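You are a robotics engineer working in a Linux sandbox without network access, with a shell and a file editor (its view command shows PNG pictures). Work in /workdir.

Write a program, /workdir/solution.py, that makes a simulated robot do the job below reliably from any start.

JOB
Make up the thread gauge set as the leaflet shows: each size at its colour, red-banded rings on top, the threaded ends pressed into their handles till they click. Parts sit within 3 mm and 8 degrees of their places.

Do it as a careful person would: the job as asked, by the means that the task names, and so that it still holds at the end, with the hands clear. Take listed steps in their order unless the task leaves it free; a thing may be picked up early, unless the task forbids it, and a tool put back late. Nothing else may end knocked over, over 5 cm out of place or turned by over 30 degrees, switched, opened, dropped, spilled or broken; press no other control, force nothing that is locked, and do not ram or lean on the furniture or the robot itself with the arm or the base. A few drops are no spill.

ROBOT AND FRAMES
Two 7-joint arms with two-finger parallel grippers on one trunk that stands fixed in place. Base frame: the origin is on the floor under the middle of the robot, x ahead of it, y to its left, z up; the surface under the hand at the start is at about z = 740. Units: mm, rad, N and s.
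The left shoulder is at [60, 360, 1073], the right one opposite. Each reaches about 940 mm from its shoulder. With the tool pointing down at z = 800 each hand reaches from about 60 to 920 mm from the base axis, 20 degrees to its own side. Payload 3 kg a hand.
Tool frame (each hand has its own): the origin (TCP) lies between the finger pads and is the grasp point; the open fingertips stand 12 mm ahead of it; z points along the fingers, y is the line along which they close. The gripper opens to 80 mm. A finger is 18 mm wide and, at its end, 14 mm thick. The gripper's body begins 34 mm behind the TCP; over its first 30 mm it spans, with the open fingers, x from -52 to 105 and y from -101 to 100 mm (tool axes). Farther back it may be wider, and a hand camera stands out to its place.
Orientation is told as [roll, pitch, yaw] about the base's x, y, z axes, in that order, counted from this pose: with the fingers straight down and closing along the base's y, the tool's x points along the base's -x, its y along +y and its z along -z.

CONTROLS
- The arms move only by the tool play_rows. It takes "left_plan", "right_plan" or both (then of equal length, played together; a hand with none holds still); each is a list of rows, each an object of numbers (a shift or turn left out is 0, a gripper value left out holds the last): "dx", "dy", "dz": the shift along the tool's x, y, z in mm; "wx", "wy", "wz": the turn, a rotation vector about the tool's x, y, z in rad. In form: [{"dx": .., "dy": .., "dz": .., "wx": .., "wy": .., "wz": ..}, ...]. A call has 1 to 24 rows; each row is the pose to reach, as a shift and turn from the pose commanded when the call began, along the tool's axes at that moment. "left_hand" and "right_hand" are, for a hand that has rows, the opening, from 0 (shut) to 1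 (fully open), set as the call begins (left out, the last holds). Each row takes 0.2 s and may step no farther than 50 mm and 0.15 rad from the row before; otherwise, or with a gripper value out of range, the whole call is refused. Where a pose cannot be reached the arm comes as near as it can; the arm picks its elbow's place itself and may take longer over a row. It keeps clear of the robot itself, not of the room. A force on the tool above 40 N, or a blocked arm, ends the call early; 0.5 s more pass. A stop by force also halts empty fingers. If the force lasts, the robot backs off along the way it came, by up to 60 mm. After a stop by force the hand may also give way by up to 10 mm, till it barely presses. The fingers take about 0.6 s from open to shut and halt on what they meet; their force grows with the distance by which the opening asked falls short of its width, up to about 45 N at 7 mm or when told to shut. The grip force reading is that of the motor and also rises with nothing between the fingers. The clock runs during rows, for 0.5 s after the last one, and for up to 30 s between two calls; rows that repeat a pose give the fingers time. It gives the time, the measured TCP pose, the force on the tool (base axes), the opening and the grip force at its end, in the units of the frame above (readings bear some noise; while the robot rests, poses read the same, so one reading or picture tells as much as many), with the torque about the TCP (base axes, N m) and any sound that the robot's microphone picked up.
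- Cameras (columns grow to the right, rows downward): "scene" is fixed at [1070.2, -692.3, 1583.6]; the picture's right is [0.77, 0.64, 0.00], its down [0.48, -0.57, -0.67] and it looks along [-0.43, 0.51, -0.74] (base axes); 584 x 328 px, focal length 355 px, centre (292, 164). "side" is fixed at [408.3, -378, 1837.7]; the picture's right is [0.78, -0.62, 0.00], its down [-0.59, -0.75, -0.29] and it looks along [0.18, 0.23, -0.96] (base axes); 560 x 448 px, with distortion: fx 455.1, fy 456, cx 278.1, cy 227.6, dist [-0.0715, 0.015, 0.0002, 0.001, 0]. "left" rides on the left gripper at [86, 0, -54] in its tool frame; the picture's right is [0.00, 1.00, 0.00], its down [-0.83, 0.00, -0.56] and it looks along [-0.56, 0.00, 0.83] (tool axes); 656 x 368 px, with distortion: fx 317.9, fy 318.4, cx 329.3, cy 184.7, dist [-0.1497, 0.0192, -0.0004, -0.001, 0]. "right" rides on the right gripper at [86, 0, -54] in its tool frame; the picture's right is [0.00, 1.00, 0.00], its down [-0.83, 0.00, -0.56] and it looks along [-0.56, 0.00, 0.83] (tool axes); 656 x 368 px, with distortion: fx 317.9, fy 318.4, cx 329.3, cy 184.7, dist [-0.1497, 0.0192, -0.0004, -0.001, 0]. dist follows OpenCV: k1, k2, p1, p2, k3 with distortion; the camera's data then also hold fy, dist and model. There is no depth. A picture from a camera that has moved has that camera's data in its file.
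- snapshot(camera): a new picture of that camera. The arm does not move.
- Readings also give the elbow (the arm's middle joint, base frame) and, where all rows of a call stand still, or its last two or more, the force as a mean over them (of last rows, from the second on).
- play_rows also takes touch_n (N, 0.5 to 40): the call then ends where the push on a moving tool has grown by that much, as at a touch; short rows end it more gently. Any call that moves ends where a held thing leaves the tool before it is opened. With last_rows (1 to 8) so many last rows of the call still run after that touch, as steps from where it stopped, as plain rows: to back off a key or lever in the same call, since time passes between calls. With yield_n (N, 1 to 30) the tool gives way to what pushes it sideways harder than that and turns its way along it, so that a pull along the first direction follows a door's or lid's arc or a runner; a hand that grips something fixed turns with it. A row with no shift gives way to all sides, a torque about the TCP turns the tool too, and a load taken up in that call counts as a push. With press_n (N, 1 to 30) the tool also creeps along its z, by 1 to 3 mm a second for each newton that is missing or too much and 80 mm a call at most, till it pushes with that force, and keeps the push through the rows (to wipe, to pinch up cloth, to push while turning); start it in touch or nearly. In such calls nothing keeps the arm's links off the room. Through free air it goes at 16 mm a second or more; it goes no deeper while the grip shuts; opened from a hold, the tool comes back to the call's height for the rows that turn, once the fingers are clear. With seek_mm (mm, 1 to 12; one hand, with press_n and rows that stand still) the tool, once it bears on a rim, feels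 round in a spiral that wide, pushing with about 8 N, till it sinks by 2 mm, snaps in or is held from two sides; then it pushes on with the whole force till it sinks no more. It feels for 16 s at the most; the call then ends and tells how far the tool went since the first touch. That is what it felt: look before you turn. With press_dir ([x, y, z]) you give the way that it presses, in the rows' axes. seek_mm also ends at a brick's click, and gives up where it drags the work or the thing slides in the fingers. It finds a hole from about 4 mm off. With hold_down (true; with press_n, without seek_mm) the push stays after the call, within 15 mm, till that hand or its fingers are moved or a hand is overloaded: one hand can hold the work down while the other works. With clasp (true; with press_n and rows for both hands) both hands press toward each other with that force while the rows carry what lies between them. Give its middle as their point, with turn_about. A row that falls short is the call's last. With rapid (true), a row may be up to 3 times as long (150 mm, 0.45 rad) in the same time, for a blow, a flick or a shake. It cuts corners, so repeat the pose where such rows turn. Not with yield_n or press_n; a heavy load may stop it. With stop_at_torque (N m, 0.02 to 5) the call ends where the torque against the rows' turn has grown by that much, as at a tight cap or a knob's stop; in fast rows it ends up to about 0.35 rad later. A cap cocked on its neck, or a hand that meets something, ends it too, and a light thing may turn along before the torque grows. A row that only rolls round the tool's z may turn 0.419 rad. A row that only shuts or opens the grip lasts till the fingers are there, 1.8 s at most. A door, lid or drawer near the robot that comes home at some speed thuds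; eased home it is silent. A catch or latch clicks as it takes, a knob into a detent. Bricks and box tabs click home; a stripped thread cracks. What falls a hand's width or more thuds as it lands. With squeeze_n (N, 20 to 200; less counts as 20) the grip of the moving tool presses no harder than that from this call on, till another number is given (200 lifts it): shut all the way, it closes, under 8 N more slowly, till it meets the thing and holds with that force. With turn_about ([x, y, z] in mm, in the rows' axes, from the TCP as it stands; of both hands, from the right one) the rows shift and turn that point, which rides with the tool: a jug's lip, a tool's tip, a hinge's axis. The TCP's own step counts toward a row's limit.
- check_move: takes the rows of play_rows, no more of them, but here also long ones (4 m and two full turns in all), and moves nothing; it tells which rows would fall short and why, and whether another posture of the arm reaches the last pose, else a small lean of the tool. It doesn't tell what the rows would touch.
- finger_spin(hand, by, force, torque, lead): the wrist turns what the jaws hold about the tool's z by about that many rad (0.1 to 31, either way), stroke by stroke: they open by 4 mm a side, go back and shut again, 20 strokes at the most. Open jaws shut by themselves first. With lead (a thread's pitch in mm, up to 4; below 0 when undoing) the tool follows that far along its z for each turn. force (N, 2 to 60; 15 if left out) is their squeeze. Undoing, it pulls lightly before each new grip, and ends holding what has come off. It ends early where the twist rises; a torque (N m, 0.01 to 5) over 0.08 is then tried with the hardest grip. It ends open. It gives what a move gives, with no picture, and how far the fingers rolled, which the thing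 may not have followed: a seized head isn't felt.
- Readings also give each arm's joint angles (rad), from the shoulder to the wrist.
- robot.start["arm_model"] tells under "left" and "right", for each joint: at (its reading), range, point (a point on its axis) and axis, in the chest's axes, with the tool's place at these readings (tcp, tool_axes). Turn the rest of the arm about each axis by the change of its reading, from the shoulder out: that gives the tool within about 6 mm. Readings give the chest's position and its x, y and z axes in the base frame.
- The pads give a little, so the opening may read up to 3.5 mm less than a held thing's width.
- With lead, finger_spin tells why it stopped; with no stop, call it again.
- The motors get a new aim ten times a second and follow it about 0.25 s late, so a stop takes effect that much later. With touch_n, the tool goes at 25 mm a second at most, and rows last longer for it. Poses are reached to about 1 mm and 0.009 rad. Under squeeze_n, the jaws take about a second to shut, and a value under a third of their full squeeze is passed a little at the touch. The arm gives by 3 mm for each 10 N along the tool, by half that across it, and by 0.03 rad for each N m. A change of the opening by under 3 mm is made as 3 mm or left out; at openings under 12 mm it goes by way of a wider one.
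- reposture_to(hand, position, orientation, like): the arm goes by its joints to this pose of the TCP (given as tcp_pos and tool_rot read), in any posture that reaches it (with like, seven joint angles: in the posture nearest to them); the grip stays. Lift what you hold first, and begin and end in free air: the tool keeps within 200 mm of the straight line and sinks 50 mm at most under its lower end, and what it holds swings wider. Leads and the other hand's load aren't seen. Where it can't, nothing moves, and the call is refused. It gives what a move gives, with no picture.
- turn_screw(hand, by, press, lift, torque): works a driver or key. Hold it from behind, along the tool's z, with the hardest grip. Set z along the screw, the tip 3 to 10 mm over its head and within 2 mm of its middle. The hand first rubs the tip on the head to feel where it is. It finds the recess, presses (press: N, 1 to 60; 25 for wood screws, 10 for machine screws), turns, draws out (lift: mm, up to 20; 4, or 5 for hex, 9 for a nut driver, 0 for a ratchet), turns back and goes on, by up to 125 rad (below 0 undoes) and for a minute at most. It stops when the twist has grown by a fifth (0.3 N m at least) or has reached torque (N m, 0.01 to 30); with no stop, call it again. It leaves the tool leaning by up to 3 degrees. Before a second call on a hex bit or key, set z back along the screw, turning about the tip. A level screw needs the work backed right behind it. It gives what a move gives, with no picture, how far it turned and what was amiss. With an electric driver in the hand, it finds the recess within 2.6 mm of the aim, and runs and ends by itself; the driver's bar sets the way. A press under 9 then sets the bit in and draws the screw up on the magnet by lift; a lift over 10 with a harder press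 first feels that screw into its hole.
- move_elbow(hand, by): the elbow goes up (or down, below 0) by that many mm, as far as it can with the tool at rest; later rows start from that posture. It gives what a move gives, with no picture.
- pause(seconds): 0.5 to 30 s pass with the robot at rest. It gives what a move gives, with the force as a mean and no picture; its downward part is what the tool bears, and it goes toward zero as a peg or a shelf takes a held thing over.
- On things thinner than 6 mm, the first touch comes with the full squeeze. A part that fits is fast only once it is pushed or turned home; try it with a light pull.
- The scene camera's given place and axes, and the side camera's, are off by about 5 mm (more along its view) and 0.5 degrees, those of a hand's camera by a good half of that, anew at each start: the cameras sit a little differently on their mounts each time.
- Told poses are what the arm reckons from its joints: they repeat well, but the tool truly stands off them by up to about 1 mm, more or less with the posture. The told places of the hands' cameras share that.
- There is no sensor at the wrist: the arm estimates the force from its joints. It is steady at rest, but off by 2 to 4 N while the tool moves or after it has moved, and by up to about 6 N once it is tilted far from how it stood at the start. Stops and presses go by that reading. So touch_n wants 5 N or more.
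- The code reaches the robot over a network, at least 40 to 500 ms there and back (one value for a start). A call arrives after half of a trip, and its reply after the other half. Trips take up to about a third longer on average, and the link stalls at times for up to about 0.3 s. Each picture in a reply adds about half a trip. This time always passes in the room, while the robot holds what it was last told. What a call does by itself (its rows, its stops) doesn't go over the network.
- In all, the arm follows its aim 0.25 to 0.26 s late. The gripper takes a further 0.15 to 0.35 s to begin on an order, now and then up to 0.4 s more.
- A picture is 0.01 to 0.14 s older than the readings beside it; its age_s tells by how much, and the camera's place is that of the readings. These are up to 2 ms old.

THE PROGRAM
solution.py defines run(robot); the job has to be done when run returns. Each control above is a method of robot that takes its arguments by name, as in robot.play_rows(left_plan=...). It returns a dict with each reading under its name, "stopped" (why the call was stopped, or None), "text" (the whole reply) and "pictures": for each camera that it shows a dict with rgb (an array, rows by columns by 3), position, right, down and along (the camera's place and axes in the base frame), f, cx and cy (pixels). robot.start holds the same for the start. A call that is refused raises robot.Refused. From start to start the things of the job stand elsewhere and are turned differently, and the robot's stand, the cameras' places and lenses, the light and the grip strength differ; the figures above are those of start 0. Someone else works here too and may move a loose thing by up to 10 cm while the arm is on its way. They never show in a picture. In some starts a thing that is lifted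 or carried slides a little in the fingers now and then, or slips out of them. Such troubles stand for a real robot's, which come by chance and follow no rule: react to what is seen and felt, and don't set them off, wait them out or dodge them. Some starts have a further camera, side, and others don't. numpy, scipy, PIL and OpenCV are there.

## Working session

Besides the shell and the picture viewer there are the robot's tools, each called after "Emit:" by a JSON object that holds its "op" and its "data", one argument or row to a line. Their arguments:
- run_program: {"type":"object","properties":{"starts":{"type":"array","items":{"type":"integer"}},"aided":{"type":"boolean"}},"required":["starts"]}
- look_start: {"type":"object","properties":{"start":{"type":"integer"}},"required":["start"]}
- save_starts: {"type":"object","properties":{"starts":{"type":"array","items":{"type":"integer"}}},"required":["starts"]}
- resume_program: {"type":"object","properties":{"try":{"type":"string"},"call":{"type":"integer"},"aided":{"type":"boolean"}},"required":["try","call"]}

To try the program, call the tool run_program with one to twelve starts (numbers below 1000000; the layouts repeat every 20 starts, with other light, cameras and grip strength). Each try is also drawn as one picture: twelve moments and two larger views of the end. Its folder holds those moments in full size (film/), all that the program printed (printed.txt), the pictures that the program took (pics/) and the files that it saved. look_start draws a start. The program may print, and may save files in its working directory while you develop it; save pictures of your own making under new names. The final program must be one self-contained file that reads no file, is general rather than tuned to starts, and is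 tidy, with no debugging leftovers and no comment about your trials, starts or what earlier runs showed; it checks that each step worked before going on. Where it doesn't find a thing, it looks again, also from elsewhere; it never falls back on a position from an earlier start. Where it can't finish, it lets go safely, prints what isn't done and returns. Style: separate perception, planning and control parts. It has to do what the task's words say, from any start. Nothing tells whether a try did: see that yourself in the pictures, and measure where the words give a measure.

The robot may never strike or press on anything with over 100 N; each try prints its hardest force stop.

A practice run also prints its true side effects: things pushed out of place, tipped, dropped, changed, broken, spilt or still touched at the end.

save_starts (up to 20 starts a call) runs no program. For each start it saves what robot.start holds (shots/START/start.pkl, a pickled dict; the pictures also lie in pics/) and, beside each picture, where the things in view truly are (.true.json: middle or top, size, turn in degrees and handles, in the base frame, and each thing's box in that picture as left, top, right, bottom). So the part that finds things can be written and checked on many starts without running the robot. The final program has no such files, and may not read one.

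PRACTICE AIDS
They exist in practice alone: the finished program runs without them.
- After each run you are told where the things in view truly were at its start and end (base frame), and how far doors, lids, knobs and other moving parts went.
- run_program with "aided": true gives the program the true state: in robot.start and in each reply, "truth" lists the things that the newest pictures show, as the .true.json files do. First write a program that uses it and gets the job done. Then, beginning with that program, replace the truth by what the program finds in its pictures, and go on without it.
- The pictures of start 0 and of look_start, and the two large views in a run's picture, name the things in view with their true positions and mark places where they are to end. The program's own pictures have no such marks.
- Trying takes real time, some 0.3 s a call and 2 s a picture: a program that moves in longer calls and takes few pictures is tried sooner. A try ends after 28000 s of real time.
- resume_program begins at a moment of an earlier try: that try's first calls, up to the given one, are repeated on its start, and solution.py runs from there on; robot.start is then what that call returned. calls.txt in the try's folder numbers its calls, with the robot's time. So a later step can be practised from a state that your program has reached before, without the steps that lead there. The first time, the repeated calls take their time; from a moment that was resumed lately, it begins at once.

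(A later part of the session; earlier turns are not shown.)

```bash
cd /workdir && cat src/60_arm.py src/70_hands.py
```

```text
# ======================================================================================
# Control: the arms
# ======================================================================================

class Arm:
    """One arm's readings, and what is known of its camera."""

    def __init__(self, start, side):
        self.side = side
        self.chain = Chain(start, side)
        self.mount, self.balance = ORIGIN, None
        self.read(start)

    def read(self, reply):
        rot = Rotation.from_euler("xyz", reply[self.side + "_tool_rot"]).as_matrix() @ TOOL_DOWN
        self.pose = Pose(np.array(reply[self.side + "_tcp_pos"], float), rot)
        self.joints = np.array(reply[self.side + "_joint angles"], float)
        self.force = np.array(reply[self.side + "_force"], float)
        self.gap = reply[self.side + "_finger_gap"]

    def is_at(self, goal, distance=4.0, angle=0.04):
        off = offset(self.pose, goal)
        return np.linalg.norm(off[:3]) < distance and np.linalg.norm(off[3:]) < angle

    def route(self, goals, step=45.0, rest=0):
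        """Poses, one to a row, through the goals; the wrist turns the way its last joint allows."""
        poses, last = [], self.pose
        lean, yaw = lean_and_yaw(last.rot)
        now = self.chain.bearing(last.pos) + self.chain.sign * self.joints[6]
        yaw = now + wrap(yaw - now)
        for goal in goals:
            to_lean, to_yaw = lean_and_yaw(goal.rot)
            near = yaw + wrap(to_yaw - yaw)
            to_yaw = near if abs(near - yaw) < 0.25 else self.chain.unwound(goal.pos, to_yaw)
            angle = np.linalg.norm(to_lean - lean + (to_yaw - yaw) * UP) + 0.3 * min(np.linalg.norm(to_lean - lean), abs(to_yaw - yaw))
            count = int(max(np.ceil(np.linalg.norm(goal.pos - last.pos) / step), np.ceil(angle / 0.135), 1))
            poses += poses[-1:] * rest * (np.linalg.norm(goal.pos - last.pos) > 1)
            for t in np.arange(1, count + 1) / count:
                poses.append(Pose(last.pos + t * (goal.pos - last.pos),
                                  oriented(lean + t * (to_lean - lean), yaw + t * (to_yaw - yaw))))
            last, lean, yaw = goal, to_lean, to_yaw
        return poses

    def rows(self, poses):
        back = self.pose.inverse()
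        steps = [np.r_[step.pos, rotvec_of(step.rot)] for step in (back * pose for pose in poses)]
        return [dict(zip(("dx", "dy", "dz", "wx", "wy", "wz"), map(float, step))) for step in steps]


class Rig:
    """Plays routes on the robot and takes its pictures."""

    ROWS_PER_CALL = 22

    def __init__(self, robot):
        self.robot = robot
        self.arms = [Arm(robot.start, side) for side in ("left", "right")]
        self.heard, self.stopped = "", None

    def other(self, arm):
        return self.arms[arm.side == "left"]

    def note(self, reply):
        for arm in self.arms:
            arm.read(reply)
        self.heard += str(reply.get("heard") or "")
        self.stopped = reply["stopped"]

    def play(self, routes, gap=None, **options):
        """Plays one route for each arm in routes. True if they all arrived, with no stop."""
        count = max(map(len, routes.values()))
        routes = {arm: poses + poses[-1:] * (count - len(poses)) for arm, poses in routes.items()}
        if gap is not None:
            options.update({arm.side + "_hand": float(np.clip(gap / 80, 0, 1)) for arm in routes})
        for first in range(0, count, self.ROWS_PER_CALL):
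            pieces = {arm: poses[first:first + self.ROWS_PER_CALL] for arm, poses in routes.items()}
            self.note(self.robot.play_rows(**{arm.side + "_plan": arm.rows(poses) for arm, poses in pieces.items()}, **options))
            if self.stopped or not all(arm.is_at(poses[-1], 2.5, 0.014) for arm, poses in pieces.items()):
                return not self.stopped and first + self.ROWS_PER_CALL >= count and all(arm.is_at(poses[-1]) for arm, poses in routes.items())
        return True

    def move(self, arm, *goals, gap=None, step=45.0, **options):
        return self.play({arm: arm.route(goals, step, rest=2)}, gap, **options)

    def grip(self, arm, gap):
        self.play({arm: [arm.pose] * 3}, gap)

    def press(self, arm, force, rows=5, **options):
        """Pushes straight down."""
        self.play({arm: [arm.pose] * rows}, press_n=force, press_dir=[float(x) for x in -arm.pose.rot[2]], **options)

    def reaches(self, arm, goals):
        """Whether the robot itself expects to get through these goals."""
        poses = arm.route(goals, step=150)
        picks = np.unique(np.linspace(0, len(poses) - 1, 24).round().astype(int))
        try:
            reply = self.robot.check_move(**{arm.side + "_plan": arm.rows([poses[i] for i in picks])})
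        except self.robot.Refused:
            return True
        return "fall short" not in reply["text"]

    def raise_elbow(self, arm):
        """Brings an elbow that has swung aside back over the hand."""
        if abs(arm.joints[2]) > 0.8:
            try:
                self.note(self.robot.move_elbow(hand=arm.side, by=200))
            except self.robot.Refused:
                pass

    def look(self, arm):
        view = View(self.robot.snapshot(camera=arm.side)["pictures"][arm.side], arm)
        if arm.balance is None:
            grey = view.finger_colour()
            arm.balance = (grey[1] / grey).astype(np.float32)
        return view
# ======================================================================================
# Control: looking, picking, putting and pressing
# ======================================================================================

class Setback(Exception):
    """A step didn't work out; the hand is empty again."""


class Hands:
    """The steps that the job is made of. Each checks its own outcome."""

    TOUCH = 8.0

    def __init__(self, rig, scene):
        self.rig, self.scene = rig, scene

    # ---- getting about

    def travel(self, arm, goal, gap=None, load=NO_LOAD, terrain=None):
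        terrain = terrain or Terrain(self.scene)
        for _ in range(3):
            waypoints = flight(arm, terrain, goal, max(arm.gap, gap or 0), load)
            if gap is not None and not arm.is_at(waypoints[0]):
                self.rig.move(arm, waypoints[0])
            if self.rig.move(arm, *waypoints, gap=gap):
                return True
            if self.rig.stopped and len(load) and arm.gap < 2:
                break
            self.rig.raise_elbow(arm)
        return False

    def park(self, arm):
        spot = Pose(np.array([380, 470 * arm.chain.sign, 1060.0]), TOOL_DOWN)
        if not arm.is_at(spot, 20, 0.3):
            self.travel(arm, spot, 80)
            self.rig.raise_elbow(arm)

    def look_at(self, arm, point, distance=190, **angles):
        terrain = Terrain(self.scene)
        self.park(self.rig.other(arm))
        for goal in viewpoints(arm, terrain, point, distance, **angles)[:3]:
            if self.travel(arm, goal, 80, terrain=terrain):
                break
        self.rig.raise_elbow(arm)
        return self.rig.look(arm)

    def overview(self, x=420, pitch=0.25):
        """One picture of the whole table from each hand."""
        routes = {}
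        for arm in self.rig.arms:
            raised = Pose(np.r_[arm.pose.pos[:2], max(arm.pose.pos[2], 1060)], arm.pose.rot)
            routes[arm] = arm.route([raised, Pose(np.array([x, 200 * arm.chain.sign, 1150.0]), oriented([0, pitch, 0], 0))], rest=1)
        self.rig.play(routes, 80)
        return [self.rig.look(arm) for arm in self.rig.arms]

    def sweep(self, spots, pitch):
        """Pictures of spots in the stand's frame, by the left hand, and of their mirror images, by the right."""
        terrain, views = Terrain(self.scene), []
        for x, y in spots:
            routes = {}
            for arm in self.rig.arms:
                goals = viewpoints(arm, terrain, self.scene.stand.world((x, y * arm.chain.sign, MAT_Z)), 270, pitch)
                if goals:
                    routes[arm] = arm.route(flight(arm, terrain, goals[0], 80), rest=1)
            if routes:
                self.rig.play(routes, 80)
            views += [self.rig.look(arm) for arm in routes]
        return views

    def lower(self, arm, goal, slack):
        """Goes down to a pose, feeling for contact. True if it got within slack of it."""
        for force in (self.TOUCH, self.TOUCH + 3):
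            self.rig.move(arm, goal, step=10, touch_n=force)
            if arm.pose.pos[2] - goal.pos[2] < slack:
                return True
        return False

    def withdraw(self, arm, least=35):
        self.rig.move(arm, hover_over(Terrain(self.scene), arm.pose, arm.gap, least), step=25)

    # ---- picking

    def approach(self, part, plan, views):
        """Hovers over the grasp and looks once more. True if the part lies as the plan has it."""
        arm, planned, terrain = plan.arm, part.pose, Terrain(self.scene)
        self.park(self.rig.other(arm))
        if not self.travel(arm, hover_over(terrain, part.pose * plan.grasp, plan.opening, 40), plan.opening, terrain=terrain):
            part.failed_grasps.append(plan.grasp)
            raise Setback("the arm didn't get above it")
        view = self.rig.look(arm)
        if not self.scene.review(part, [view]):
            raise Setback("it has been moved")
        if np.linalg.norm(part.pose.pos - planned.pos) < 5:
            self.scene.refit(part, [view, *views])
        part.pose = Pose(part.pose.pos, respun(part, part.pose.rot, planned.rot))
        off = offset(part.pose, planned)
        return np.linalg.norm(off[:3]) < 3 and np.linalg.norm(off[3:]) < 0.1

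    def pick(self, part, plan):
        """Takes the part from the hover, and gives the tool's pose in the part's frame."""
        arm, goal = plan.arm, part.pose * plan.grasp
        self.rig.move(arm, Pose(np.r_[goal.pos[:2], arm.pose.pos[2] - 8], goal.rot))
        if not self.lower(arm, goal, 1.5):
            part.failed_grasps.append(plan.grasp)
            self.withdraw(arm)
            raise Setback("the fingers met something on the way down")
        self.rig.grip(arm, 0)
        short = (part.pose.inverse() * arm.pose).pos - plan.grasp.pos
        grasp = plan.grasp.shifted(short - plan.grasp.rot[:, 1] * (short @ plan.grasp.rot[:, 1]))
        felt = arm.gap
        if not -3.2 < felt - plan.width < 1.5 + 0.16 * plan.width * (part.kind == "handle"):
            self.rig.grip(arm, plan.opening)
            self.withdraw(arm)
            if not (abs(plan.width - part.width) < 0.1 and self.scene.take_for_other_size(part, felt)):
                part.failed_grasps.append(plan.grasp)
            raise Setback(f"the fingers shut to {felt:.0f} mm instead of {plan.width:.0f} mm")
        self.rig.move(arm, arm.pose.shifted(24 * UP), step=8)
        part.pose = None
        self.check_hold(arm, felt)
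        return grasp

    def check_hold(self, arm, width):
        if arm.gap < 0.8 * width - 1:
            self.withdraw(arm)
            raise Setback("it slipped out of the fingers")

    # ---- putting

    def carry(self, part, plan, grasp, least):
        """Brings the held part above its target."""
        arm, width, terrain = plan.arm, plan.arm.gap, Terrain(self.scene)
        load = grasp.local(np.concatenate([piece.skin(5) for piece in part.pieces if piece.high - piece.low > 1]))
        arrived = self.travel(arm, hover_over(terrain, plan.target * grasp, width, least, load), load=load, terrain=terrain)
        self.check_hold(arm, width)
        return arrived

    def release(self, part, plan, grasp):
        part.pose = plan.arm.pose * grasp.inverse()
        self.rig.grip(plan.arm, plan.arm.gap + 2 * RELEASE_PLAY + 1)
        self.withdraw(plan.arm)

    def set_down(self, part, plan, grasp):
        """Lays the held part on a free spot."""
        self.carry(part, plan, grasp, 20)
        self.lower(plan.arm, plan.target * grasp, 2.0)
        self.release(part, plan, grasp)

    def sight_in(self, part, plan, grasp):
        """Sees from the hover how the part is held and where its seat is; gives the new grasp and target."""
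        arm, scene = plan.arm, self.scene
        view, spin = self.rig.look(arm), scene.seat_of(part).rot.T @ plan.target.rot
        grasp = held_as(part, grasp, view)
        carried = part.body(arm.pose * grasp.inverse())
        scene.refit_stand([view], [carried])
        if part.kind == "end":
            scene.refit_seated(scene.part("handle", part.index), [view], [carried])
        seat = scene.seat_of(part)
        return grasp, Pose(seat.pos, seat.rot @ spin)

    def insert(self, part, plan, grasp):
        """Lowers the held part onto its peg or into its hole, and lets go. False if it doesn't go in."""
        arm, entry = plan.arm, part.entry()
        for _ in range(2):
            if not self.carry(part, plan, grasp, entry + 15):
                return False
            width = arm.gap
            grasp, target = self.sight_in(part, plan, grasp)
            goal = target * grasp
            above = goal.shifted((entry + 5) * UP)
            self.rig.move(arm, above)
            if not arm.is_at(above, 0.4, 0.006):
                self.rig.move(arm, above)
            self.rig.move(arm, goal, step=10, touch_n=self.TOUCH)
            if arm.pose.pos[2] - goal.pos[2] > 1.5:
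                self.rig.press(arm, 9)
            if arm.pose.pos[2] - goal.pos[2] > 0.6 * entry:
                self.rig.press(arm, 10, seek_mm=6)
            self.check_hold(arm, width)
            if arm.pose.pos[2] - goal.pos[2] < 0.6 * entry:
                self.release(part, plan, grasp)
                return True
            self.rig.move(arm, arm.pose.shifted(15 * UP), step=8)
        return False

    def press_home(self, arm, end):
        """Presses an end into its handle with the shut fingers. True once it has clicked or sits fully down."""
        top = self.scene.stand.world(end.seat())[2] + end.length / 2
        home = pressing_pose(arm, Terrain(self.scene, end), np.r_[end.pose.world(end.length / 2 * UP)[:2], top])
        if home is None or not self.travel(arm, home.shifted(22 * UP), 0):
            return False
        self.rig.heard = ""
        self.rig.move(arm, home, step=10, touch_n=self.TOUCH)
        for force in (20, 30, 30):
            self.rig.press(arm, force, 8)
            if "snap" in self.rig.heard or "click" in self.rig.heard or arm.pose.pos[2] < home.pos[2] + 1.0:
                break
        proud = arm.pose.pos[2] - home.pos[2]
        self.rig.move(arm, home.shifted(35 * UP), step=12)
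        return -4 < proud < 2
```

```bash
cd /workdir && cat src/80_job.py dev/t_log.py
```

```text
# ======================================================================================
# The job
# ======================================================================================

class Job:
    """Puts the parts in place stage by stage, and does over what didn't work."""

    MOST_SETBACKS = 8
    SWEEPS = (((-140, 190), (-140, 430), (0, 430), (120, 420), (120, 190), (0, 190)),
              ((-200, 180), (-190, 350), (-150, 520), (40, 520), (190, 480), (170, 310), (170, 170), (60, 290), (-60, 290), (-40, 160)))

    def __init__(self, robot):
        self.rig, self.scene = Rig(robot), Scene()
        self.hands = Hands(self.rig, self.scene)
        self.calibrated = False

    def survey(self):
        """Finds the stand and all loose parts, looking again from elsewhere for those that don't show."""
        scene = self.scene
        for x, pitch in ((420, 0.25), (520, 0.15), (340, 0.4)):
            views = self.hands.overview(x, pitch)
            stand = find_stand(views)
            if stand:
                break
        else:
            return False
        scene.move_stand(stand)
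        scene.leaflet = scene.leaflet or find_leaflet(views, stand)
        for spots, pitch in zip(self.SWEEPS, (0.3, 0.5)):
            views += self.hands.sweep(spots, pitch)
            if not self.calibrated:
                self.calibrate(views)
            scene.refit_stand(views[2:])
            scene.survey(views)
            if all(part.pose for part in scene.parts):
                break
        return True

    def calibrate(self, views):
        for arm in self.rig.arms:
            own = [view for view in views if view.arm is arm]
            greys = np.array([view.finger_colour() for view in own])
            arm.balance = np.median(greys[:, 1:2] / greys, 0).astype(np.float32)
            stand, arm.mount = calibrate(self.scene.fixture(), own[1:])
            self.scene.move_stand(stand)
            for view in own:
                view.place(arm.mount)
        self.calibrated = True

    def next_part(self):
        """The part to do next: of the earliest stage, and lying ones first, as they need room at the stand."""
        def can_go_on(part):
            below = {"no-go ring": "go ring", "end": "handle"}.get(part.kind)
            return part.setbacks < self.MOST_SETBACKS and (below is None or self.scene.part(below, part.index).placed)

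        def rank(part):
            stands = part.pose is None or is_upright(part.pose)
            return KINDS.index(part.kind), part.setbacks, stands, part.index * (-1) ** KINDS.index(part.kind)

        return min(filter(can_go_on, self.scene.loose_parts()), key=rank, default=None)

    def nearer_arm(self, point):
        return self.rig.arms[int(self.scene.stand.local(point)[1] < 0)]

    def locate(self, part):
        """A close view that shows the part where the scene then has it."""
        for _ in range(3):
            if part.pose is None:
                self.survey()
            if part.pose is None:
                break
            view = self.hands.look_at(self.nearer_arm(part.pose.pos), part.pose.pos)
            if self.scene.review(part, [view]):
                return view
        raise Setback("it wasn't found")

    def choose(self, part, to_seat=True):
        """The best plan that the robot expects to reach."""
        plans = Mover(self.scene, part).plans(self.rig.arms, to_seat)
        for plan in plans[:25]:
            self.hands.park(self.rig.other(plan.arm))
            take, put = part.pose * plan.grasp, plan.target * plan.grasp
            if self.rig.reaches(plan.arm, [take.shifted(60 * UP), take, take.shifted(80 * UP), put.shifted(60 * UP), put]):
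                return plan
        return plans[0] if plans else None

    def take(self, part, to_seat=True):
        """Finds a part and picks it up; gives the plan and the tool's pose in the part's frame."""
        view = self.locate(part)
        for _ in range(3):
            plan = self.choose(part, to_seat)
            if plan is None:
                raise Setback("there is no room to take it")
            if self.hands.approach(part, plan, [view]):
                return plan, self.hands.pick(part, plan)
        raise Setback("its pose stayed uncertain")

    def put_in_place(self, part):
        for _ in range(3):
            plan, grasp = self.take(part)
            if plan.to_seat:
                break
            self.hands.set_down(part, plan, grasp)
        else:
            raise Setback("no grasp leads to its seat")
        if not self.hands.insert(part, plan, grasp):
            part.failed_grasps.append(plan.grasp)
            self.hands.set_down(part, laying_down(self.scene, part, plan, grasp), grasp)
            raise Setback("it didn't go in")
        if part.kind == "end" and not self.hands.press_home(plan.arm, part):
            raise Setback("it didn't click")
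        if not self.scene.refit_seated(part, [self.hands.look_at(plan.arm, part.pose.pos, 170)]):
            raise Setback("it doesn't sit right")
        part.placed = True

    def run(self):
        if not self.survey():
            print("Not done: the stand wasn't found.")
            return
        while part := self.next_part():
            try:
                self.put_in_place(part)
            except Setback as setback:
                part.setbacks += 1
                print(f"{part.name}: {setback}.")
        for arm in self.rig.arms:
            self.hands.park(arm)
        left = [part.name for part in self.scene.loose_parts()]
        print("Not done: " + ", ".join(left) + "." if left else "The set is made up.")


def run(robot):
    Job(robot).run()
# ---- development logging (not part of the final program)
import pickle,time,traceback,os,io
cv2.setNumThreads(1)
np.set_printoptions(precision=1,suppress=True,linewidth=200)
_NUM={'twelve':12,'sixteen':16,'twenty':20,'twenty-four':24,'yellow':12,'green':16,'blue':20,'purple':24}
def _name(n):
    if n.split()[0] not in _NUM: return n
    return 'M%d '%_NUM[n.split()[0]]+('handle' if 'handle' in n else 'end' if n.endswith('end') else 'no-go ring' if 'no-go' in n else 'go ring')
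class _Spy:
    def __init__(s,robot):
        s.r=robot; s.start=robot.start; s.Refused=robot.Refused; s.T={}; s.n=0; s.t0=time.time(); s.f=open('log.txt','w',buffering=1); s.pic=0; s.clock=0; s.see(robot.start)
    def see(s,o):
        for t in o.get('truth') or []: s.T[_name(t['name'])]=t
        s.clock=o.get('clock',s.clock)
    def __getattr__(s,k):
        def call(**kw):
            o=getattr(s.r,k)(**kw); s.see(o); s.n+=1; s.last=o
            if k=='check_move' and 'fall short' in o['text']: s.log('   check:',o['text'][:260].replace('\n',' '))
            if k not in('snapshot','check_move'):
                side='left' if 'left_plan' in kw or kw.get('hand')=='left' else 'right'
                opts={a:b for a,b in kw.items() if a in('touch_n','press_n','seek_mm','by')}
                if opts or o['stopped'] or o.get('heard') or 'short' in o['text']:
                    extra=[l for l in o['text'].split('\n') if 'short' in l or 'seek' in l or 'since' in l]
                    s.log('   ',k[:4],side[0],opts,np.array(o[side+'_tcp_pos']),'F',np.array(o[side+'_force']),'g',o[side+'_finger_gap'],(o['stopped'] or '')[:110],o.get('heard') or '',' '.join(extra)[:200])
            return o
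        return call
    def log(s,*a): print('%d %.0f'%(s.n,time.time()-s.t0),*a,file=s.f)
    def err(s,part,pose):
        t=s.T.get(part.name)
        if pose is None: return 'None'
        if t is None: return '%s t%.0f'%(pose.pos,np.degrees(tilt_of(pose)))
        return 'err %s t%.0f/%d'%(pose.pos-t['centre'],np.degrees(tilt_of(pose)),t['tilt'])
def _wrap(cls,name,after=None,before=None):
    f=getattr(cls,name) if cls else globals()[name]
    def g(*a,**k):
        if before: before(*a,**k)
        r=f(*a,**k)
        if after: after(r,*a,**k)
        return r
    if cls: setattr(cls,name,g)
    else: globals()[name]=g
def run(robot):
    S=_Spy(robot); J=Job(S); os.makedirs('v',exist_ok=True); sc=J.scene
    def dump(view,rig,arm):
        p=dict(S.last['pictures'][arm.side]); p['rgb']=cv2.imencode('.png',p['rgb'])[1]; view.n=S.n
        pickle.dump(dict(pic=p,side=arm.side,pose=arm.pose.__dict__,gap=arm.gap,mount=arm.mount.__dict__,balance=arm.balance,truth=dict(S.T),joints=arm.joints,
            stand=sc.stand and sc.stand.__dict__,parts={q.name:(q.pose and q.pose.__dict__,q.placed) for q in sc.parts}),open('v/%04d.pkl'%S.n,'wb'))
    _wrap(Rig,'look',dump)
    _wrap(Scene,'survey',lambda r,*a:S.log('SURVEY',sc.stand.pos,[(p.name,round(p.score,2),S.err(p,p.pose)) for p in sc.loose_parts() if p.pose is None or p.score<LEAST_SCORE[p.kind]+.08 or p.name in S.T and np.linalg.norm(p.pose.pos-S.T[p.name]['centre'])>3]))
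    _wrap(Job,'put_in_place',before=lambda j,p:S.log('==',p.name,'clock',S.clock))
    _wrap(Scene,'review',lambda r,s,p,v:S.log('  review',r,'%.2f'%p.score,S.err(p,p.pose)))
    def plan(r,j,p,*a):
        if r: t=r.target*r.grasp; S.log('  plan',r.arm.side,'seat' if r.to_seat else 'ASIDE','c%.1f b%.0f o%.1f w%.1f h%.0f az%.0f'%(r.cost,np.degrees(np.arctan2(r.grasp.rot[2,0],-r.grasp.rot[2,2])),(r.opening-r.width)/2,r.width,r.grasp.pos[2],np.degrees(np.arctan2(t.rot[1,0],t.rot[0,0]))))
    _wrap(Job,'choose',plan)
    _wrap(Hands,'approach',lambda r,h,p,*a:S.log('  approach',r,'%.2f'%p.score,S.err(p,p.pose)))
    _wrap(Hands,'pick',lambda r,h,p,pl:S.log('  picked gap',pl.arm.gap,'q',pl.arm.joints))
    def sighted(r,h,p,pl,g):
        a=pl.arm; d=r[0].inverse().pos-g.inverse().pos
        S.log('  sight_in shift',d,'rot',np.degrees(rotvec_of(r[0].rot.T@g.rot)),S.err(p,a.pose*r[0].inverse()),'goal',(r[1]*r[0]).pos,'stand',sc.stand.pos,'q',a.joints)
        pickle.dump(dict(part=p.name,grasp=g.__dict__,new=r[0].__dict__,target=r[1].__dict__),open('v/%04d.in'%S.n,'wb'))
    _wrap(Hands,'sight_in',sighted)
    _wrap(Scene,'refit_seated',lambda r,s,p,*a:S.log('  seated',p.name,r,'%.2f'%p.score,p.pose.pos-sc.stand.world(p.seat()),S.err(p,p.pose),'yaw',S.T.get(p.name,{}).get('yaw')))
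    _wrap(Hands,'press_home',lambda r,h,a,p:S.log('  pressed',r,repr(J.rig.heard)))
    init=Setback.__init__
    def said(e,m): init(e,m); S.log('  SETBACK',m)
    Setback.__init__=said
    try: J.run()
    except Exception: S.log(traceback.format_exc()); raise
    S.log('END',S.clock)
```

```bash
cd /workdir && cat src/19_colour.py src/20_view.py src/24_fit.py src/25_gleam.py src/28_scene.py
```

```text
# ======================================================================================
# Perception: colours
# ======================================================================================

# For each colour: its hue in degrees, how narrow it is, and the strengths at which it begins and is certain.
HUES = {YELLOW: (84, 2.5, 0.17, 0.36), GREEN: (168, 0.6, 0.05, 0.16), BLUE: (-113, 1.0, 0.17, 0.36),
        PURPLE: (-48, 1.0, 0.03, 0.12), RED: (35, 2.0, 0.10, 0.26), ORANGE: (58, 0.6, 0.42, 0.68)}


def tint(rgb, colour):
    """How much white-balanced pixels have of a colour: below 0 none of it, above 1 certainly that."""
    red, green, blue = np.moveaxis(np.log(rgb + np.float32(10)), -1, 0)
    if colour == DARK:
        return (np.log(100) - (red + green + blue) / 3) / 0.6
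    a, b = 0.7071 * (red - green), 0.4082 * (red + green - 2 * blue)
    if colour == STEEL:
        return (0.17 - np.hypot(a, b)) / 0.11
    hue, narrow, begins, certain = HUES[colour]
    cos, sin = np.cos(np.radians(hue)), np.sin(np.radians(hue))
    return (a * cos + b * sin - narrow * np.abs(b * cos - a * sin) - begins) / (certain - begins)
# ======================================================================================
# Perception: pictures
# ======================================================================================

class View:
    """A hand camera's picture, freed of distortion and of its colour cast."""

    SIZE = (820, 480)

    def __init__(self, picture, arm):
        self.arm, self.tool = arm, arm.pose
        frames = finger_frames(arm.pose, arm.gap)
        self.fingers = [Body(FINGER, pose) for pose in frames.values()]
        self.pads = [Body(pad_face(side), pose) for side, pose in frames.items()]
        left, _, right = np.linalg.svd(np.c_[picture["right"], picture["down"], picture["along"]])
        self.told = Pose(np.array(picture["position"], float), left @ right)
        self.focal, self.centre = picture["f"], np.array(self.SIZE) / 2
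        lens = np.array([[picture["f"], 0, picture["cx"] - 0.5], [0, picture.get("fy", picture["f"]), picture["cy"] - 0.5], [0, 0, 1]])
        self.lens = np.array([[self.focal, 0, self.centre[0]], [0, self.focal, self.centre[1]], [0, 0, 1]])
        maps = cv2.initUndistortRectifyMap(lens, np.array(picture.get("dist", np.zeros(5)), float), None,
                                           self.lens, self.SIZE, cv2.CV_32FC1)
        self.rgb = cv2.remap(cv2.GaussianBlur(picture["rgb"], (0, 0), 0.6), *maps, cv2.INTER_CUBIC,
                             borderMode=cv2.BORDER_REPLICATE)
        self.valid = cv2.remap(np.ones(picture["rgb"].shape[:2], np.uint8), *maps, cv2.INTER_NEAREST)
        self.valid = cv2.erode(self.valid, np.ones((7, 7)), borderValue=0)
        self.cached_layers = self.cached_sheen = None
        self.place(arm.mount)

    def place(self, mount):
        self.camera = self.told * mount
        self.eye = self.camera.pos

    def project(self, points):
        seen = self.camera.local(points)
        return self.focal * seen[..., :2] / np.maximum(seen[..., 2:], 1.0) + self.centre

    def rays(self, pixels):
        pixels = np.asarray(pixels, float)
        flat = np.concatenate([(pixels - self.centre) / self.focal, np.ones_like(pixels[..., :1])], -1)
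        return unit(flat @ self.camera.rot.T)

    def shows(self, points):
        x, y = np.clip(self.project(points), 0, np.array(self.SIZE) - 1).astype(int).T
        return self.valid[y, x].T > 0

    def colours(self, pixels):
        found = cv2.remap(self.rgb, pixels.astype(np.float32), None, cv2.INTER_LINEAR)
        return found * self.arm.balance

    def layers(self):
        """For each pixel its share in the parts' colours, and lastly whether it shows the room at all."""
        if self.cached_layers is None:
            room = self.valid.copy()
            for finger in self.fingers:
                for piece in finger.pieces:
                    hull = cv2.convexHull(self.project(finger.pose.world(piece.vertices())).astype(np.int32))
                    cv2.fillConvexPoly(room, hull, 0)
            rgb = self.rgb * self.arm.balance
            shares = [np.clip(tint(rgb, colour), 0, 1) * room for colour in range(STEEL + 1)]
            self.cached_layers = (255 * np.dstack(shares + [room])).astype(np.uint8)
        return self.cached_layers

    def sheen(self):
        """For each pixel how grey it is, how light it is, and whether it shows the room at all."""
        if self.cached_sheen is None:
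            rgb = self.rgb * self.arm.balance
            light = np.log(rgb + 10).mean(-1)
            steel = np.clip(0.65 * tint(rgb, STEEL) + 0.4, 0, 1) * np.clip((light - 3.9) / 0.4, 0, 1)
            self.cached_sheen = np.dstack([255 * steel, np.clip(120 * (light - 3.5), 0, 255), self.layers()[..., -1]]).astype(np.uint8)
        return self.cached_sheen

    def plan(self, image, origin, across, down, size):
        """One of the view's images as it falls on a plane, with a pixel for each step across and down."""
        warp = self.lens @ self.camera.rot.T @ np.c_[across, down, origin - self.eye]
        return cv2.warpPerspective(image, warp, size, flags=cv2.INTER_LINEAR | cv2.WARP_INVERSE_MAP)

    def finger_colour(self):
        """The colour of the fingers' grey stems, as the camera renders it."""
        spots = np.mgrid[4:14:1.0, -18:-13:1.0, 9:10].reshape(3, -1).T
        points = np.concatenate([pad.pose.world(spots * [1, 1, np.sign(pad.pieces[0].low)]) for pad in self.pads])
        return np.median(cv2.remap(self.rgb, self.project(points)[None].astype(np.float32), None, cv2.INTER_LINEAR)[0], 0)
# ======================================================================================
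# Perception: fitting a body's edges to pictures
# ======================================================================================

class Outline:
    """The edges of a body that a view shows past some screens, and where the picture has them."""

    def __init__(self, body, view, screens, reach):
        self.view = view
        self.trace(body, screens)
        if len(self.points):
            self.search(reach)

    def trace(self, body, screens):
        view = self.view
        eye = body.pose.local(view.eye)
        pixel = np.linalg.norm(eye) / view.focal
        spacing = max(2.0, 3.5 * pixel)
        points, tangents = map(np.concatenate, zip(*(p.edges(eye, spacing) for p in body.pieces if p.colour != DULL)))
        points, tangents = body.pose.world(points), tangents @ body.pose.rot.T
        inside = view.shows(points)
        points, tangents = points[inside], tangents[inside]
        far = np.linalg.norm(points - view.eye, axis=1)
        aside = np.cross(tangents, unit(points - view.eye))
        keep = np.linalg.norm(aside, axis=1) > 0.3
        aside = unit(aside)
        (depth_a, a), (depth_b, b) = (body.cast(view.eye, unit(points + s * aside - view.eye)) for s in (-0.2, 0.2))
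        keep &= (a != b) & (np.minimum(a, b) < DULL) & (np.minimum(depth_a, depth_b) > far - 2)
        for screen in screens:
            for s in (-2 * pixel, 2 * pixel):
                keep[keep] = screen.cast(view.eye, unit((points + s * aside - view.eye)[keep]))[0] > far[keep] - 1
        self.points, tangents, outward = points[keep], tangents[keep], (aside * np.sign(b - a)[:, None])[keep]
        self.inner, self.outer = np.minimum(a, b)[keep], np.maximum(a, b)[keep]
        self.pixels = view.project(self.points)
        normals = unit((view.project(self.points + 0.1 * tangents) - self.pixels)[:, ::-1] * [1, -1])
        self.normals = normals * np.sign(((view.project(self.points + 0.1 * outward) - self.pixels) * normals).sum(1))[:, None]

    def search(self, reach):
        """Looks along each normal for the sharpest step from the inner colour to the outer one."""
        steps = np.arange(-reach - 2, reach + 2.01, 0.5)
        rgb = self.view.colours(self.pixels[:, None] + steps[None, :, None] * self.normals[:, None])
        self.shades = np.zeros((2, *rgb.shape[:2]))
        for shade, colours in zip(self.shades, (self.inner, self.outer)):
            for colour in set(colours[colours < DULL]):
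                shade[colours == colour] = tint(rgb[colours == colour], colour)
        inner, outer = np.clip(self.shades, -0.7, 3)
        before, after = slice(None, -8), slice(8, None)
        change = (inner[:, before] - inner[:, after]) + (outer[:, after] - outer[:, before])
        gate = np.clip(change / 0.6, 0, 1) * np.clip(inner[:, before] + 0.6, 0, 1)
        slope = np.linalg.norm(rgb[:, 5:-3] - rgb[:, 3:-5], axis=2)
        steps = steps[4:-4]
        merit = np.sqrt(slope) * (gate + 0.03) / (1 + (steps / (1.5 * reach)) ** 2)
        best, row = np.clip(merit.argmax(1), 1, len(steps) - 2), np.arange(len(rgb))
        a, b, c = merit[row, best - 1], merit[row, best], merit[row, best + 1]
        self.misses = steps[best] + 0.25 * np.clip((a - c) / np.minimum(a - 2 * b + c, -1e-6), -2, 2)
        self.trust = gate[row, best] * np.clip(slope[row, best] / 12, 0, 1) * (b >= a) * (b >= c)

    def rates(self):
        """How far each edge point moves along its normal for each mm that it is shifted."""
        seen = self.view.camera.local(self.points)
        rates = np.c_[self.normals, -(self.normals * seen[:, :2]).sum(1) / seen[:, 2]]
        return (rates * self.view.focal / seen[:, 2:]) @ self.view.camera.rot.T

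    def weights(self, reach):
        return self.trust / (1 + (self.misses / (0.3 * reach)) ** 2)


def outlines(body, views, screens, reach):
    found = (Outline(body, view, [*view.fingers, *screens], reach) for view in views)
    return [outline for outline in found if len(outline.points)]


def twist_rates(rates, levers):
    return np.c_[rates, np.cross(levers, rates)]


def offset(pose, guess):
    """The shift and turn from guess to pose, in base axes."""
    return np.r_[pose.pos - guess.pos, rotvec_of(pose.rot @ guess.rot.T)]


def stiffness(shifts, turns, axes=np.eye(3)):
    """How firmly a guess holds, from how far it may be off along and about these axes."""
    scaled = np.kron(np.eye(2), axes) / np.r_[shifts, turns]
    return scaled @ scaled.T


def align(body, views, held, reaches=(6, 4, 2.5, 1.5, 1.5), screens=()):
    """The pose, near the body's own, at which its edges fit the views best."""
    pose = body.pose
    for reach in reaches:
        normal, right = held.copy(), -held @ offset(pose, body.pose)
        for outline in outlines(Body(body.pieces, pose), views, screens, reach):
            rates = twist_rates(outline.rates(), outline.points - pose.pos)
            weighted = rates.T * outline.weights(reach) / (0.7 * reach) ** 2
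            normal, right = normal + weighted @ rates, right + weighted @ outline.misses
        step = np.linalg.solve(normal, right)
        pose = Pose(pose.pos + step[:3], turn(step[3:]) @ pose.rot)
    return pose


def agreement(body, views, screens=()):
    """From 0 to 1, how well the views bear out the body's edges, colour by colour."""
    found = outlines(body, views, screens, 2.0)
    if not found:
        return 0.0
    colours = np.concatenate([outline.inner for outline in found])
    met = np.concatenate([outline.trust / (1 + (outline.misses / 1.3) ** 4) for outline in found])
    groups = [met[colours == colour] for colour in set(colours)]
    return np.average([group.mean() for group in groups], weights=[len(group) ** 0.5 for group in groups])


def calibrate(fixture, views):
    """Finds how the views' camera sits on its hand, from the fingers and a level fixture, and the fixture's pose."""
    pose, mount = fixture.pose, views[0].arm.mount
    held = 1 / np.array([50, 50, 1.0, 0.1, 2.5, 2.5, 2.5, 0.004, 0.004, 0.004]) ** 2
    for reach in (14, 9, 7, 5, 3, 2, 2):
        normal, right = np.diag(held), -held * np.r_[0, 0, pose.pos[2], 0, mount.pos, rotvec_of(mount.rot)]
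        for view in views:
            view.place(mount)
        pads = [Outline(pad, view, (), reach) for view in views for pad in view.pads]
        for outline in pads + outlines(Body(fixture.pieces, pose), views, (), min(reach, 9)):
            rates, camera = outline.rates(), outline.view.camera
            rates = np.c_[twist_rates(rates, outline.points - pose.pos)[:, [0, 1, 2, 5]] * (outline not in pads),
                          -twist_rates(rates @ camera.rot, camera.local(outline.points))]
            weighted = rates.T * outline.weights(reach) / 2.0 ** 2
            normal, right = normal + weighted @ rates, right + weighted @ outline.misses
        step = np.linalg.solve(normal, right)
        pose, mount = Pose(pose.pos + step[:3], turn_z(step[3]) @ pose.rot), mount * Pose(step[4:7], turn(step[7:]))
    for view in views:
        view.place(mount)
    return pose, mount
# ======================================================================================
# Perception: fitting a threaded end, whose flanks mirror what lies around it
# ======================================================================================

def correlation(a, b, weights):
    weights = weights / (weights.sum(-1, keepdims=True) + 1e-6)
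    a, b = (x - (x * weights).sum(-1, keepdims=True) for x in (a, b))
    return (a * b * weights).sum(-1) / np.sqrt((a * a * weights).sum(-1) * (b * b * weights).sum(-1) + 2e-4)


def gleam(end, centres, axes, view):
    """How well an end explains a view at each centre and axis, and how much of it shows there.

    Where the steel mirrors the ceiling it is grey, and brighter on the shank and the cap than on the thread.
    """
    half = end.length / 2
    along, across = (grid.ravel() for grid in np.meshgrid(np.arange(-half - 5.25, half + 5.5, 1.5),
                                                          np.linspace(-1, 1, 17) * (end.size / 2 + 4)))
    on_shank = along < SHANK_LENGTH - half
    radius = np.where(on_shank, 0.29, 0.48) * end.size
    height = np.sqrt(np.maximum(radius ** 2 - across ** 2, 0))
    toward = unit(view.eye - centres)
    aside = unit(np.cross(axes, toward))
    outward = across[:, None] * aside[:, None] + height[:, None] * np.cross(aside, axes)[:, None]
    normals = unit(outward)
    mirrored = 2 * (normals * toward[:, None]).sum(-1) * normals[..., 2] - toward[:, None, 2]
    inside = (np.abs(along) < half) * np.clip(radius - np.abs(across) + 0.5, 0, 1)
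    grey = inside * np.clip((mirrored + 0.25) / 0.7, 0, 1)
    polished = on_shank | (along > half - 3)
    pixels = view.project(centres[:, None] + along[:, None] * axes[:, None] + outward).astype(np.float32)
    steel, light, room = np.moveaxis(cv2.remap(view.sheen(), pixels, None, cv2.INTER_LINEAR) / np.float32(255), -1, 0)
    fits = 0.5 * correlation(steel, grey, room) + 0.25 * correlation(light, grey * polished - 0.4 * (inside - grey), room)
    fits += 0.25 * correlation(light, polished * 1.0, room * grey)
    return fits, (room * inside).sum(1) / inside.sum()


def align_end(end, guess, views, held, rounds=8):
    """The pose, near a guess that holds this firmly, at which an end explains the views best, and how well."""
    firmness, directions = np.linalg.eigh(held + 1e4 * np.outer(*[np.r_[0, 0, 0, guess.rot[:, 2]]] * 2))
    freedoms = 0.4 * (directions / np.sqrt(firmness)).T
    freedoms = freedoms[np.linalg.norm(freedoms * [1, 1, 1, 15, 15, 15], axis=1) > 0.7]
    trials = np.moveaxis(np.indices([3] * len(freedoms)), 0, -1).reshape(-1, len(freedoms)) - 1.0
    trials = trials[np.abs(trials).sum(1) <= 2]
    best, scale, score = np.zeros(len(freedoms)), 1.0, 0.0
    for done in range(rounds):
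        amounts = best + scale * trials
        offsets = amounts @ freedoms
        centres, axes = guess.pos + offsets[:, :3], turn(offsets[:, 3:]) @ guess.rot[:, 2]
        total, weight = 0.0, 0.0
        for view in views:
            fits, shown = gleam(end, centres, axes, view)
            share = shown.mean() ** 3 * (200 / np.linalg.norm(view.eye - guess.pos)) ** 2
            total, weight = total + share * fits, weight + share
        scores = total / max(weight, 0.05) - 0.001 * (amounts ** 2).sum(1)
        scale *= 0.8 if trials[scores.argmax()].any() else 0.5
        best, score = amounts[scores.argmax()], scores.max()
        if score < 0.12 * min(done + 1, 3):
            break
    shift, spin = np.split(best @ freedoms, 2)
    return Pose(guess.pos + shift, turn(spin) @ guess.rot), score
def respun(part, rot, like):
    """The same attitude of a part, spun about its axis as near to another orientation as its symmetry allows."""
    spin = np.arctan2(rot[:, 1] @ like[:, 0], rot[:, 0] @ like[:, 0])
    return rot @ turn_z(spin - wrap(spin, np.pi / 3) if part.kind == "handle" else spin)


def held_as(part, grasp, view):
    """The tool's pose in the frame of the part that it holds, as its camera sees that."""
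    guess = view.tool * grasp.inverse()
    if part.kind == "end":
        return grasp
    held = stiffness((2, 0.4, 2), (0.01, 0.04, 0.01), view.tool.rot)
    pose = align(part.body(guess), [view], held, (10, 7, 4, 2.5, 1.5))
    return pose.inverse() * view.tool if agreement(part.body(pose), [view]) > 0.3 else grasp


class Scene:
    """What is known of the table: the stand, the parts, and what else is in the way."""

    WINDOW = np.array([320, 660])

    def __init__(self):
        self.stand, self.leaflet, self.cloths = None, None, []
        self.parts = [Part(kind, index) for kind in KINDS for index in range(len(SIZES))]
        self.marked = stand_pieces() + mat_pieces()

    def part(self, kind, index):
        return self.parts[KINDS.index(kind) * len(SIZES) + index]

    def fixture(self):
        return Body(self.marked, self.stand)

    def seat_of(self, part):
        """The pose in which the hand is to leave a part: a handle's flats along the row, an end not yet pressed home."""
        handle = self.part("handle", part.index)
        if part.kind == "end" and handle.placed:
            top = handle.pose.world(handle.length / 2 * UP)
            return Pose(np.r_[top[:2], self.stand.world(part.seat())[2] + UNPRESSED], self.stand.rot)
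        return self.stand * Pose(part.seat(), turn_z(np.pi / 2))

    def loose_parts(self):
        return [part for part in self.parts if not part.placed]

    def bodies(self, without=None):
        """Everything known but the fixture."""
        parts = [part.body() for part in self.parts if part.pose and part is not without]
        return parts + self.cloths + ([self.leaflet] if self.leaflet else [])

    def screens(self, views, point, without):
        """The bodies that may hide from the views what is around a point."""
        rays = np.concatenate([np.linspace(point, view.eye, 24) for view in views] or [point[None]])
        solid = [piece for piece in self.marked if piece.colour == DULL and piece.clearance(self.stand.local(rays)).min() < 45]
        near = [body for body in self.bodies(without) if body.clearance(rays).min() < 45]
        return near + ([Body(solid, self.stand)] if solid else [])

    def move_stand(self, pose):
        """Takes over a new pose of the stand, which the parts that are in place follow."""
        for part in self.parts:
            if part.placed:
                part.pose = pose * (self.stand.inverse() * part.pose)
        self.stand = pose

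    def refit_stand(self, views, screens=()):
        """Corrects the stand's pose by the marks that the views show. False if they don't bear it out."""
        screens = [*screens, *(part.body() for part in self.parts if part.pose)]
        guess = Body(self.marked, Pose(self.stand.pos * [1, 1, 0], self.stand.rot))
        pose = align(guess, views, stiffness((1.5, 1.5, 0.6), (1e-4, 1e-4, 0.004)), (6, 4, 2.5, 1.5), screens)
        if agreement(Body(self.marked, pose), views, screens) < 0.4:
            return False
        self.move_stand(Pose(pose.pos, levelled(pose)))
        return True

    def refit(self, part, views, guesses=None, screens=()):
        """Corrects a part's pose. False if the views don't show it there."""
        guesses = guesses or resting_guesses(part, self.stand, part.pose)
        screens = [*screens, *self.screens(views, guesses[0][0].pos, part)]
        best = max((sight(part, guess, held, views, screens) for guess, held in guesses), key=lambda one: one.score)
        part.score = best.score
        if best.score > LEAST_SCORE[part.kind]:
            part.pose = best.pose
        return best.score > LEAST_SCORE[part.kind]

    def refit_seated(self, part, views, screens=()):
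        """Corrects the pose of a part that should be at its seat. True if it sits well there."""
        if not part.placed:
            self.refit_stand(views, screens)
        seat = self.stand.world(part.seat())
        guess = Pose(np.r_[part.pose.pos[:2] if part.placed else seat[:2], seat[2]], levelled(part.pose))
        if not self.refit(part, views, [(guess, stiffness((1.2, 1.2, 1.5), (0.03, 0.03, 0.2)))], screens):
            return False
        return np.linalg.norm(part.pose.pos - seat) < 2.8 and tilt_of(part.pose) < np.radians(7)

    def take_for_other_size(self, end, width):
        """Swaps an end with the loose one that has the width felt on it. False if there is none."""
        other = min((part for part in self.parts if part.kind == "end"), key=lambda part: abs(part.width - 1 - width))
        if end.kind != "end" or other is end or other.placed or abs(other.width - 1 - width) > 2.2:
            return False
        end.pose, other.pose = other.pose, end.pose
        return True

    def search(self, views, parts, centre, half):
        """Looks for these parts in a window; those that aren't found there have no pose afterwards."""
        overhead = Overhead(views, centre, half)
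        for part in parts:
            part.pose = None
        known = self.bodies()
        screens = [Body([piece for piece in self.marked if piece.high - piece.low > 15], self.stand)]
        found = [one for part in parts for one in sightings(part, overhead, self.stand, screens)
                 if all(body.clearance(one.pose.pos) > 0 for body in known)]
        ends = [part for part in parts if part.kind == "end"]
        if ends:
            known += [one.part.body(one.pose) for one in share_out(found) if one.part not in ends]
            found += lying_end_sightings(ends, overhead, self.stand, known)
        for one in share_out(found):
            one.part.pose, one.part.score = one.pose, one.score
        return overhead

    def survey(self, views):
        """Finds all that isn't in its place yet."""
        self.leaflet = find_leaflet(views, self.stand) or self.leaflet
        self.cloths = find_cloths(self.search(views, self.loose_parts(), self.stand.pos, self.WINDOW))

    def review(self, part, views):
        """Corrects the poses of a loose part and its neighbours, and seeks nearby those that have gone."""
        centre = part.pose.pos
        self.refit_stand(views)
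        near = [other for other in self.loose_parts() if other.pose and other is not part
                and np.linalg.norm(other.pose.pos - centre) < 140 and best_views(views[:1], other.pose.pos)]
        gone = {one: one.pose for one in [part, *near] if not self.refit(one, views)}
        if gone:
            self.search(views, list(gone), centre, np.array([200, 200]))
        for other, pose in gone.items():
            if other.pose is None and other is not part:
                other.pose = pose
        return part not in gone
```

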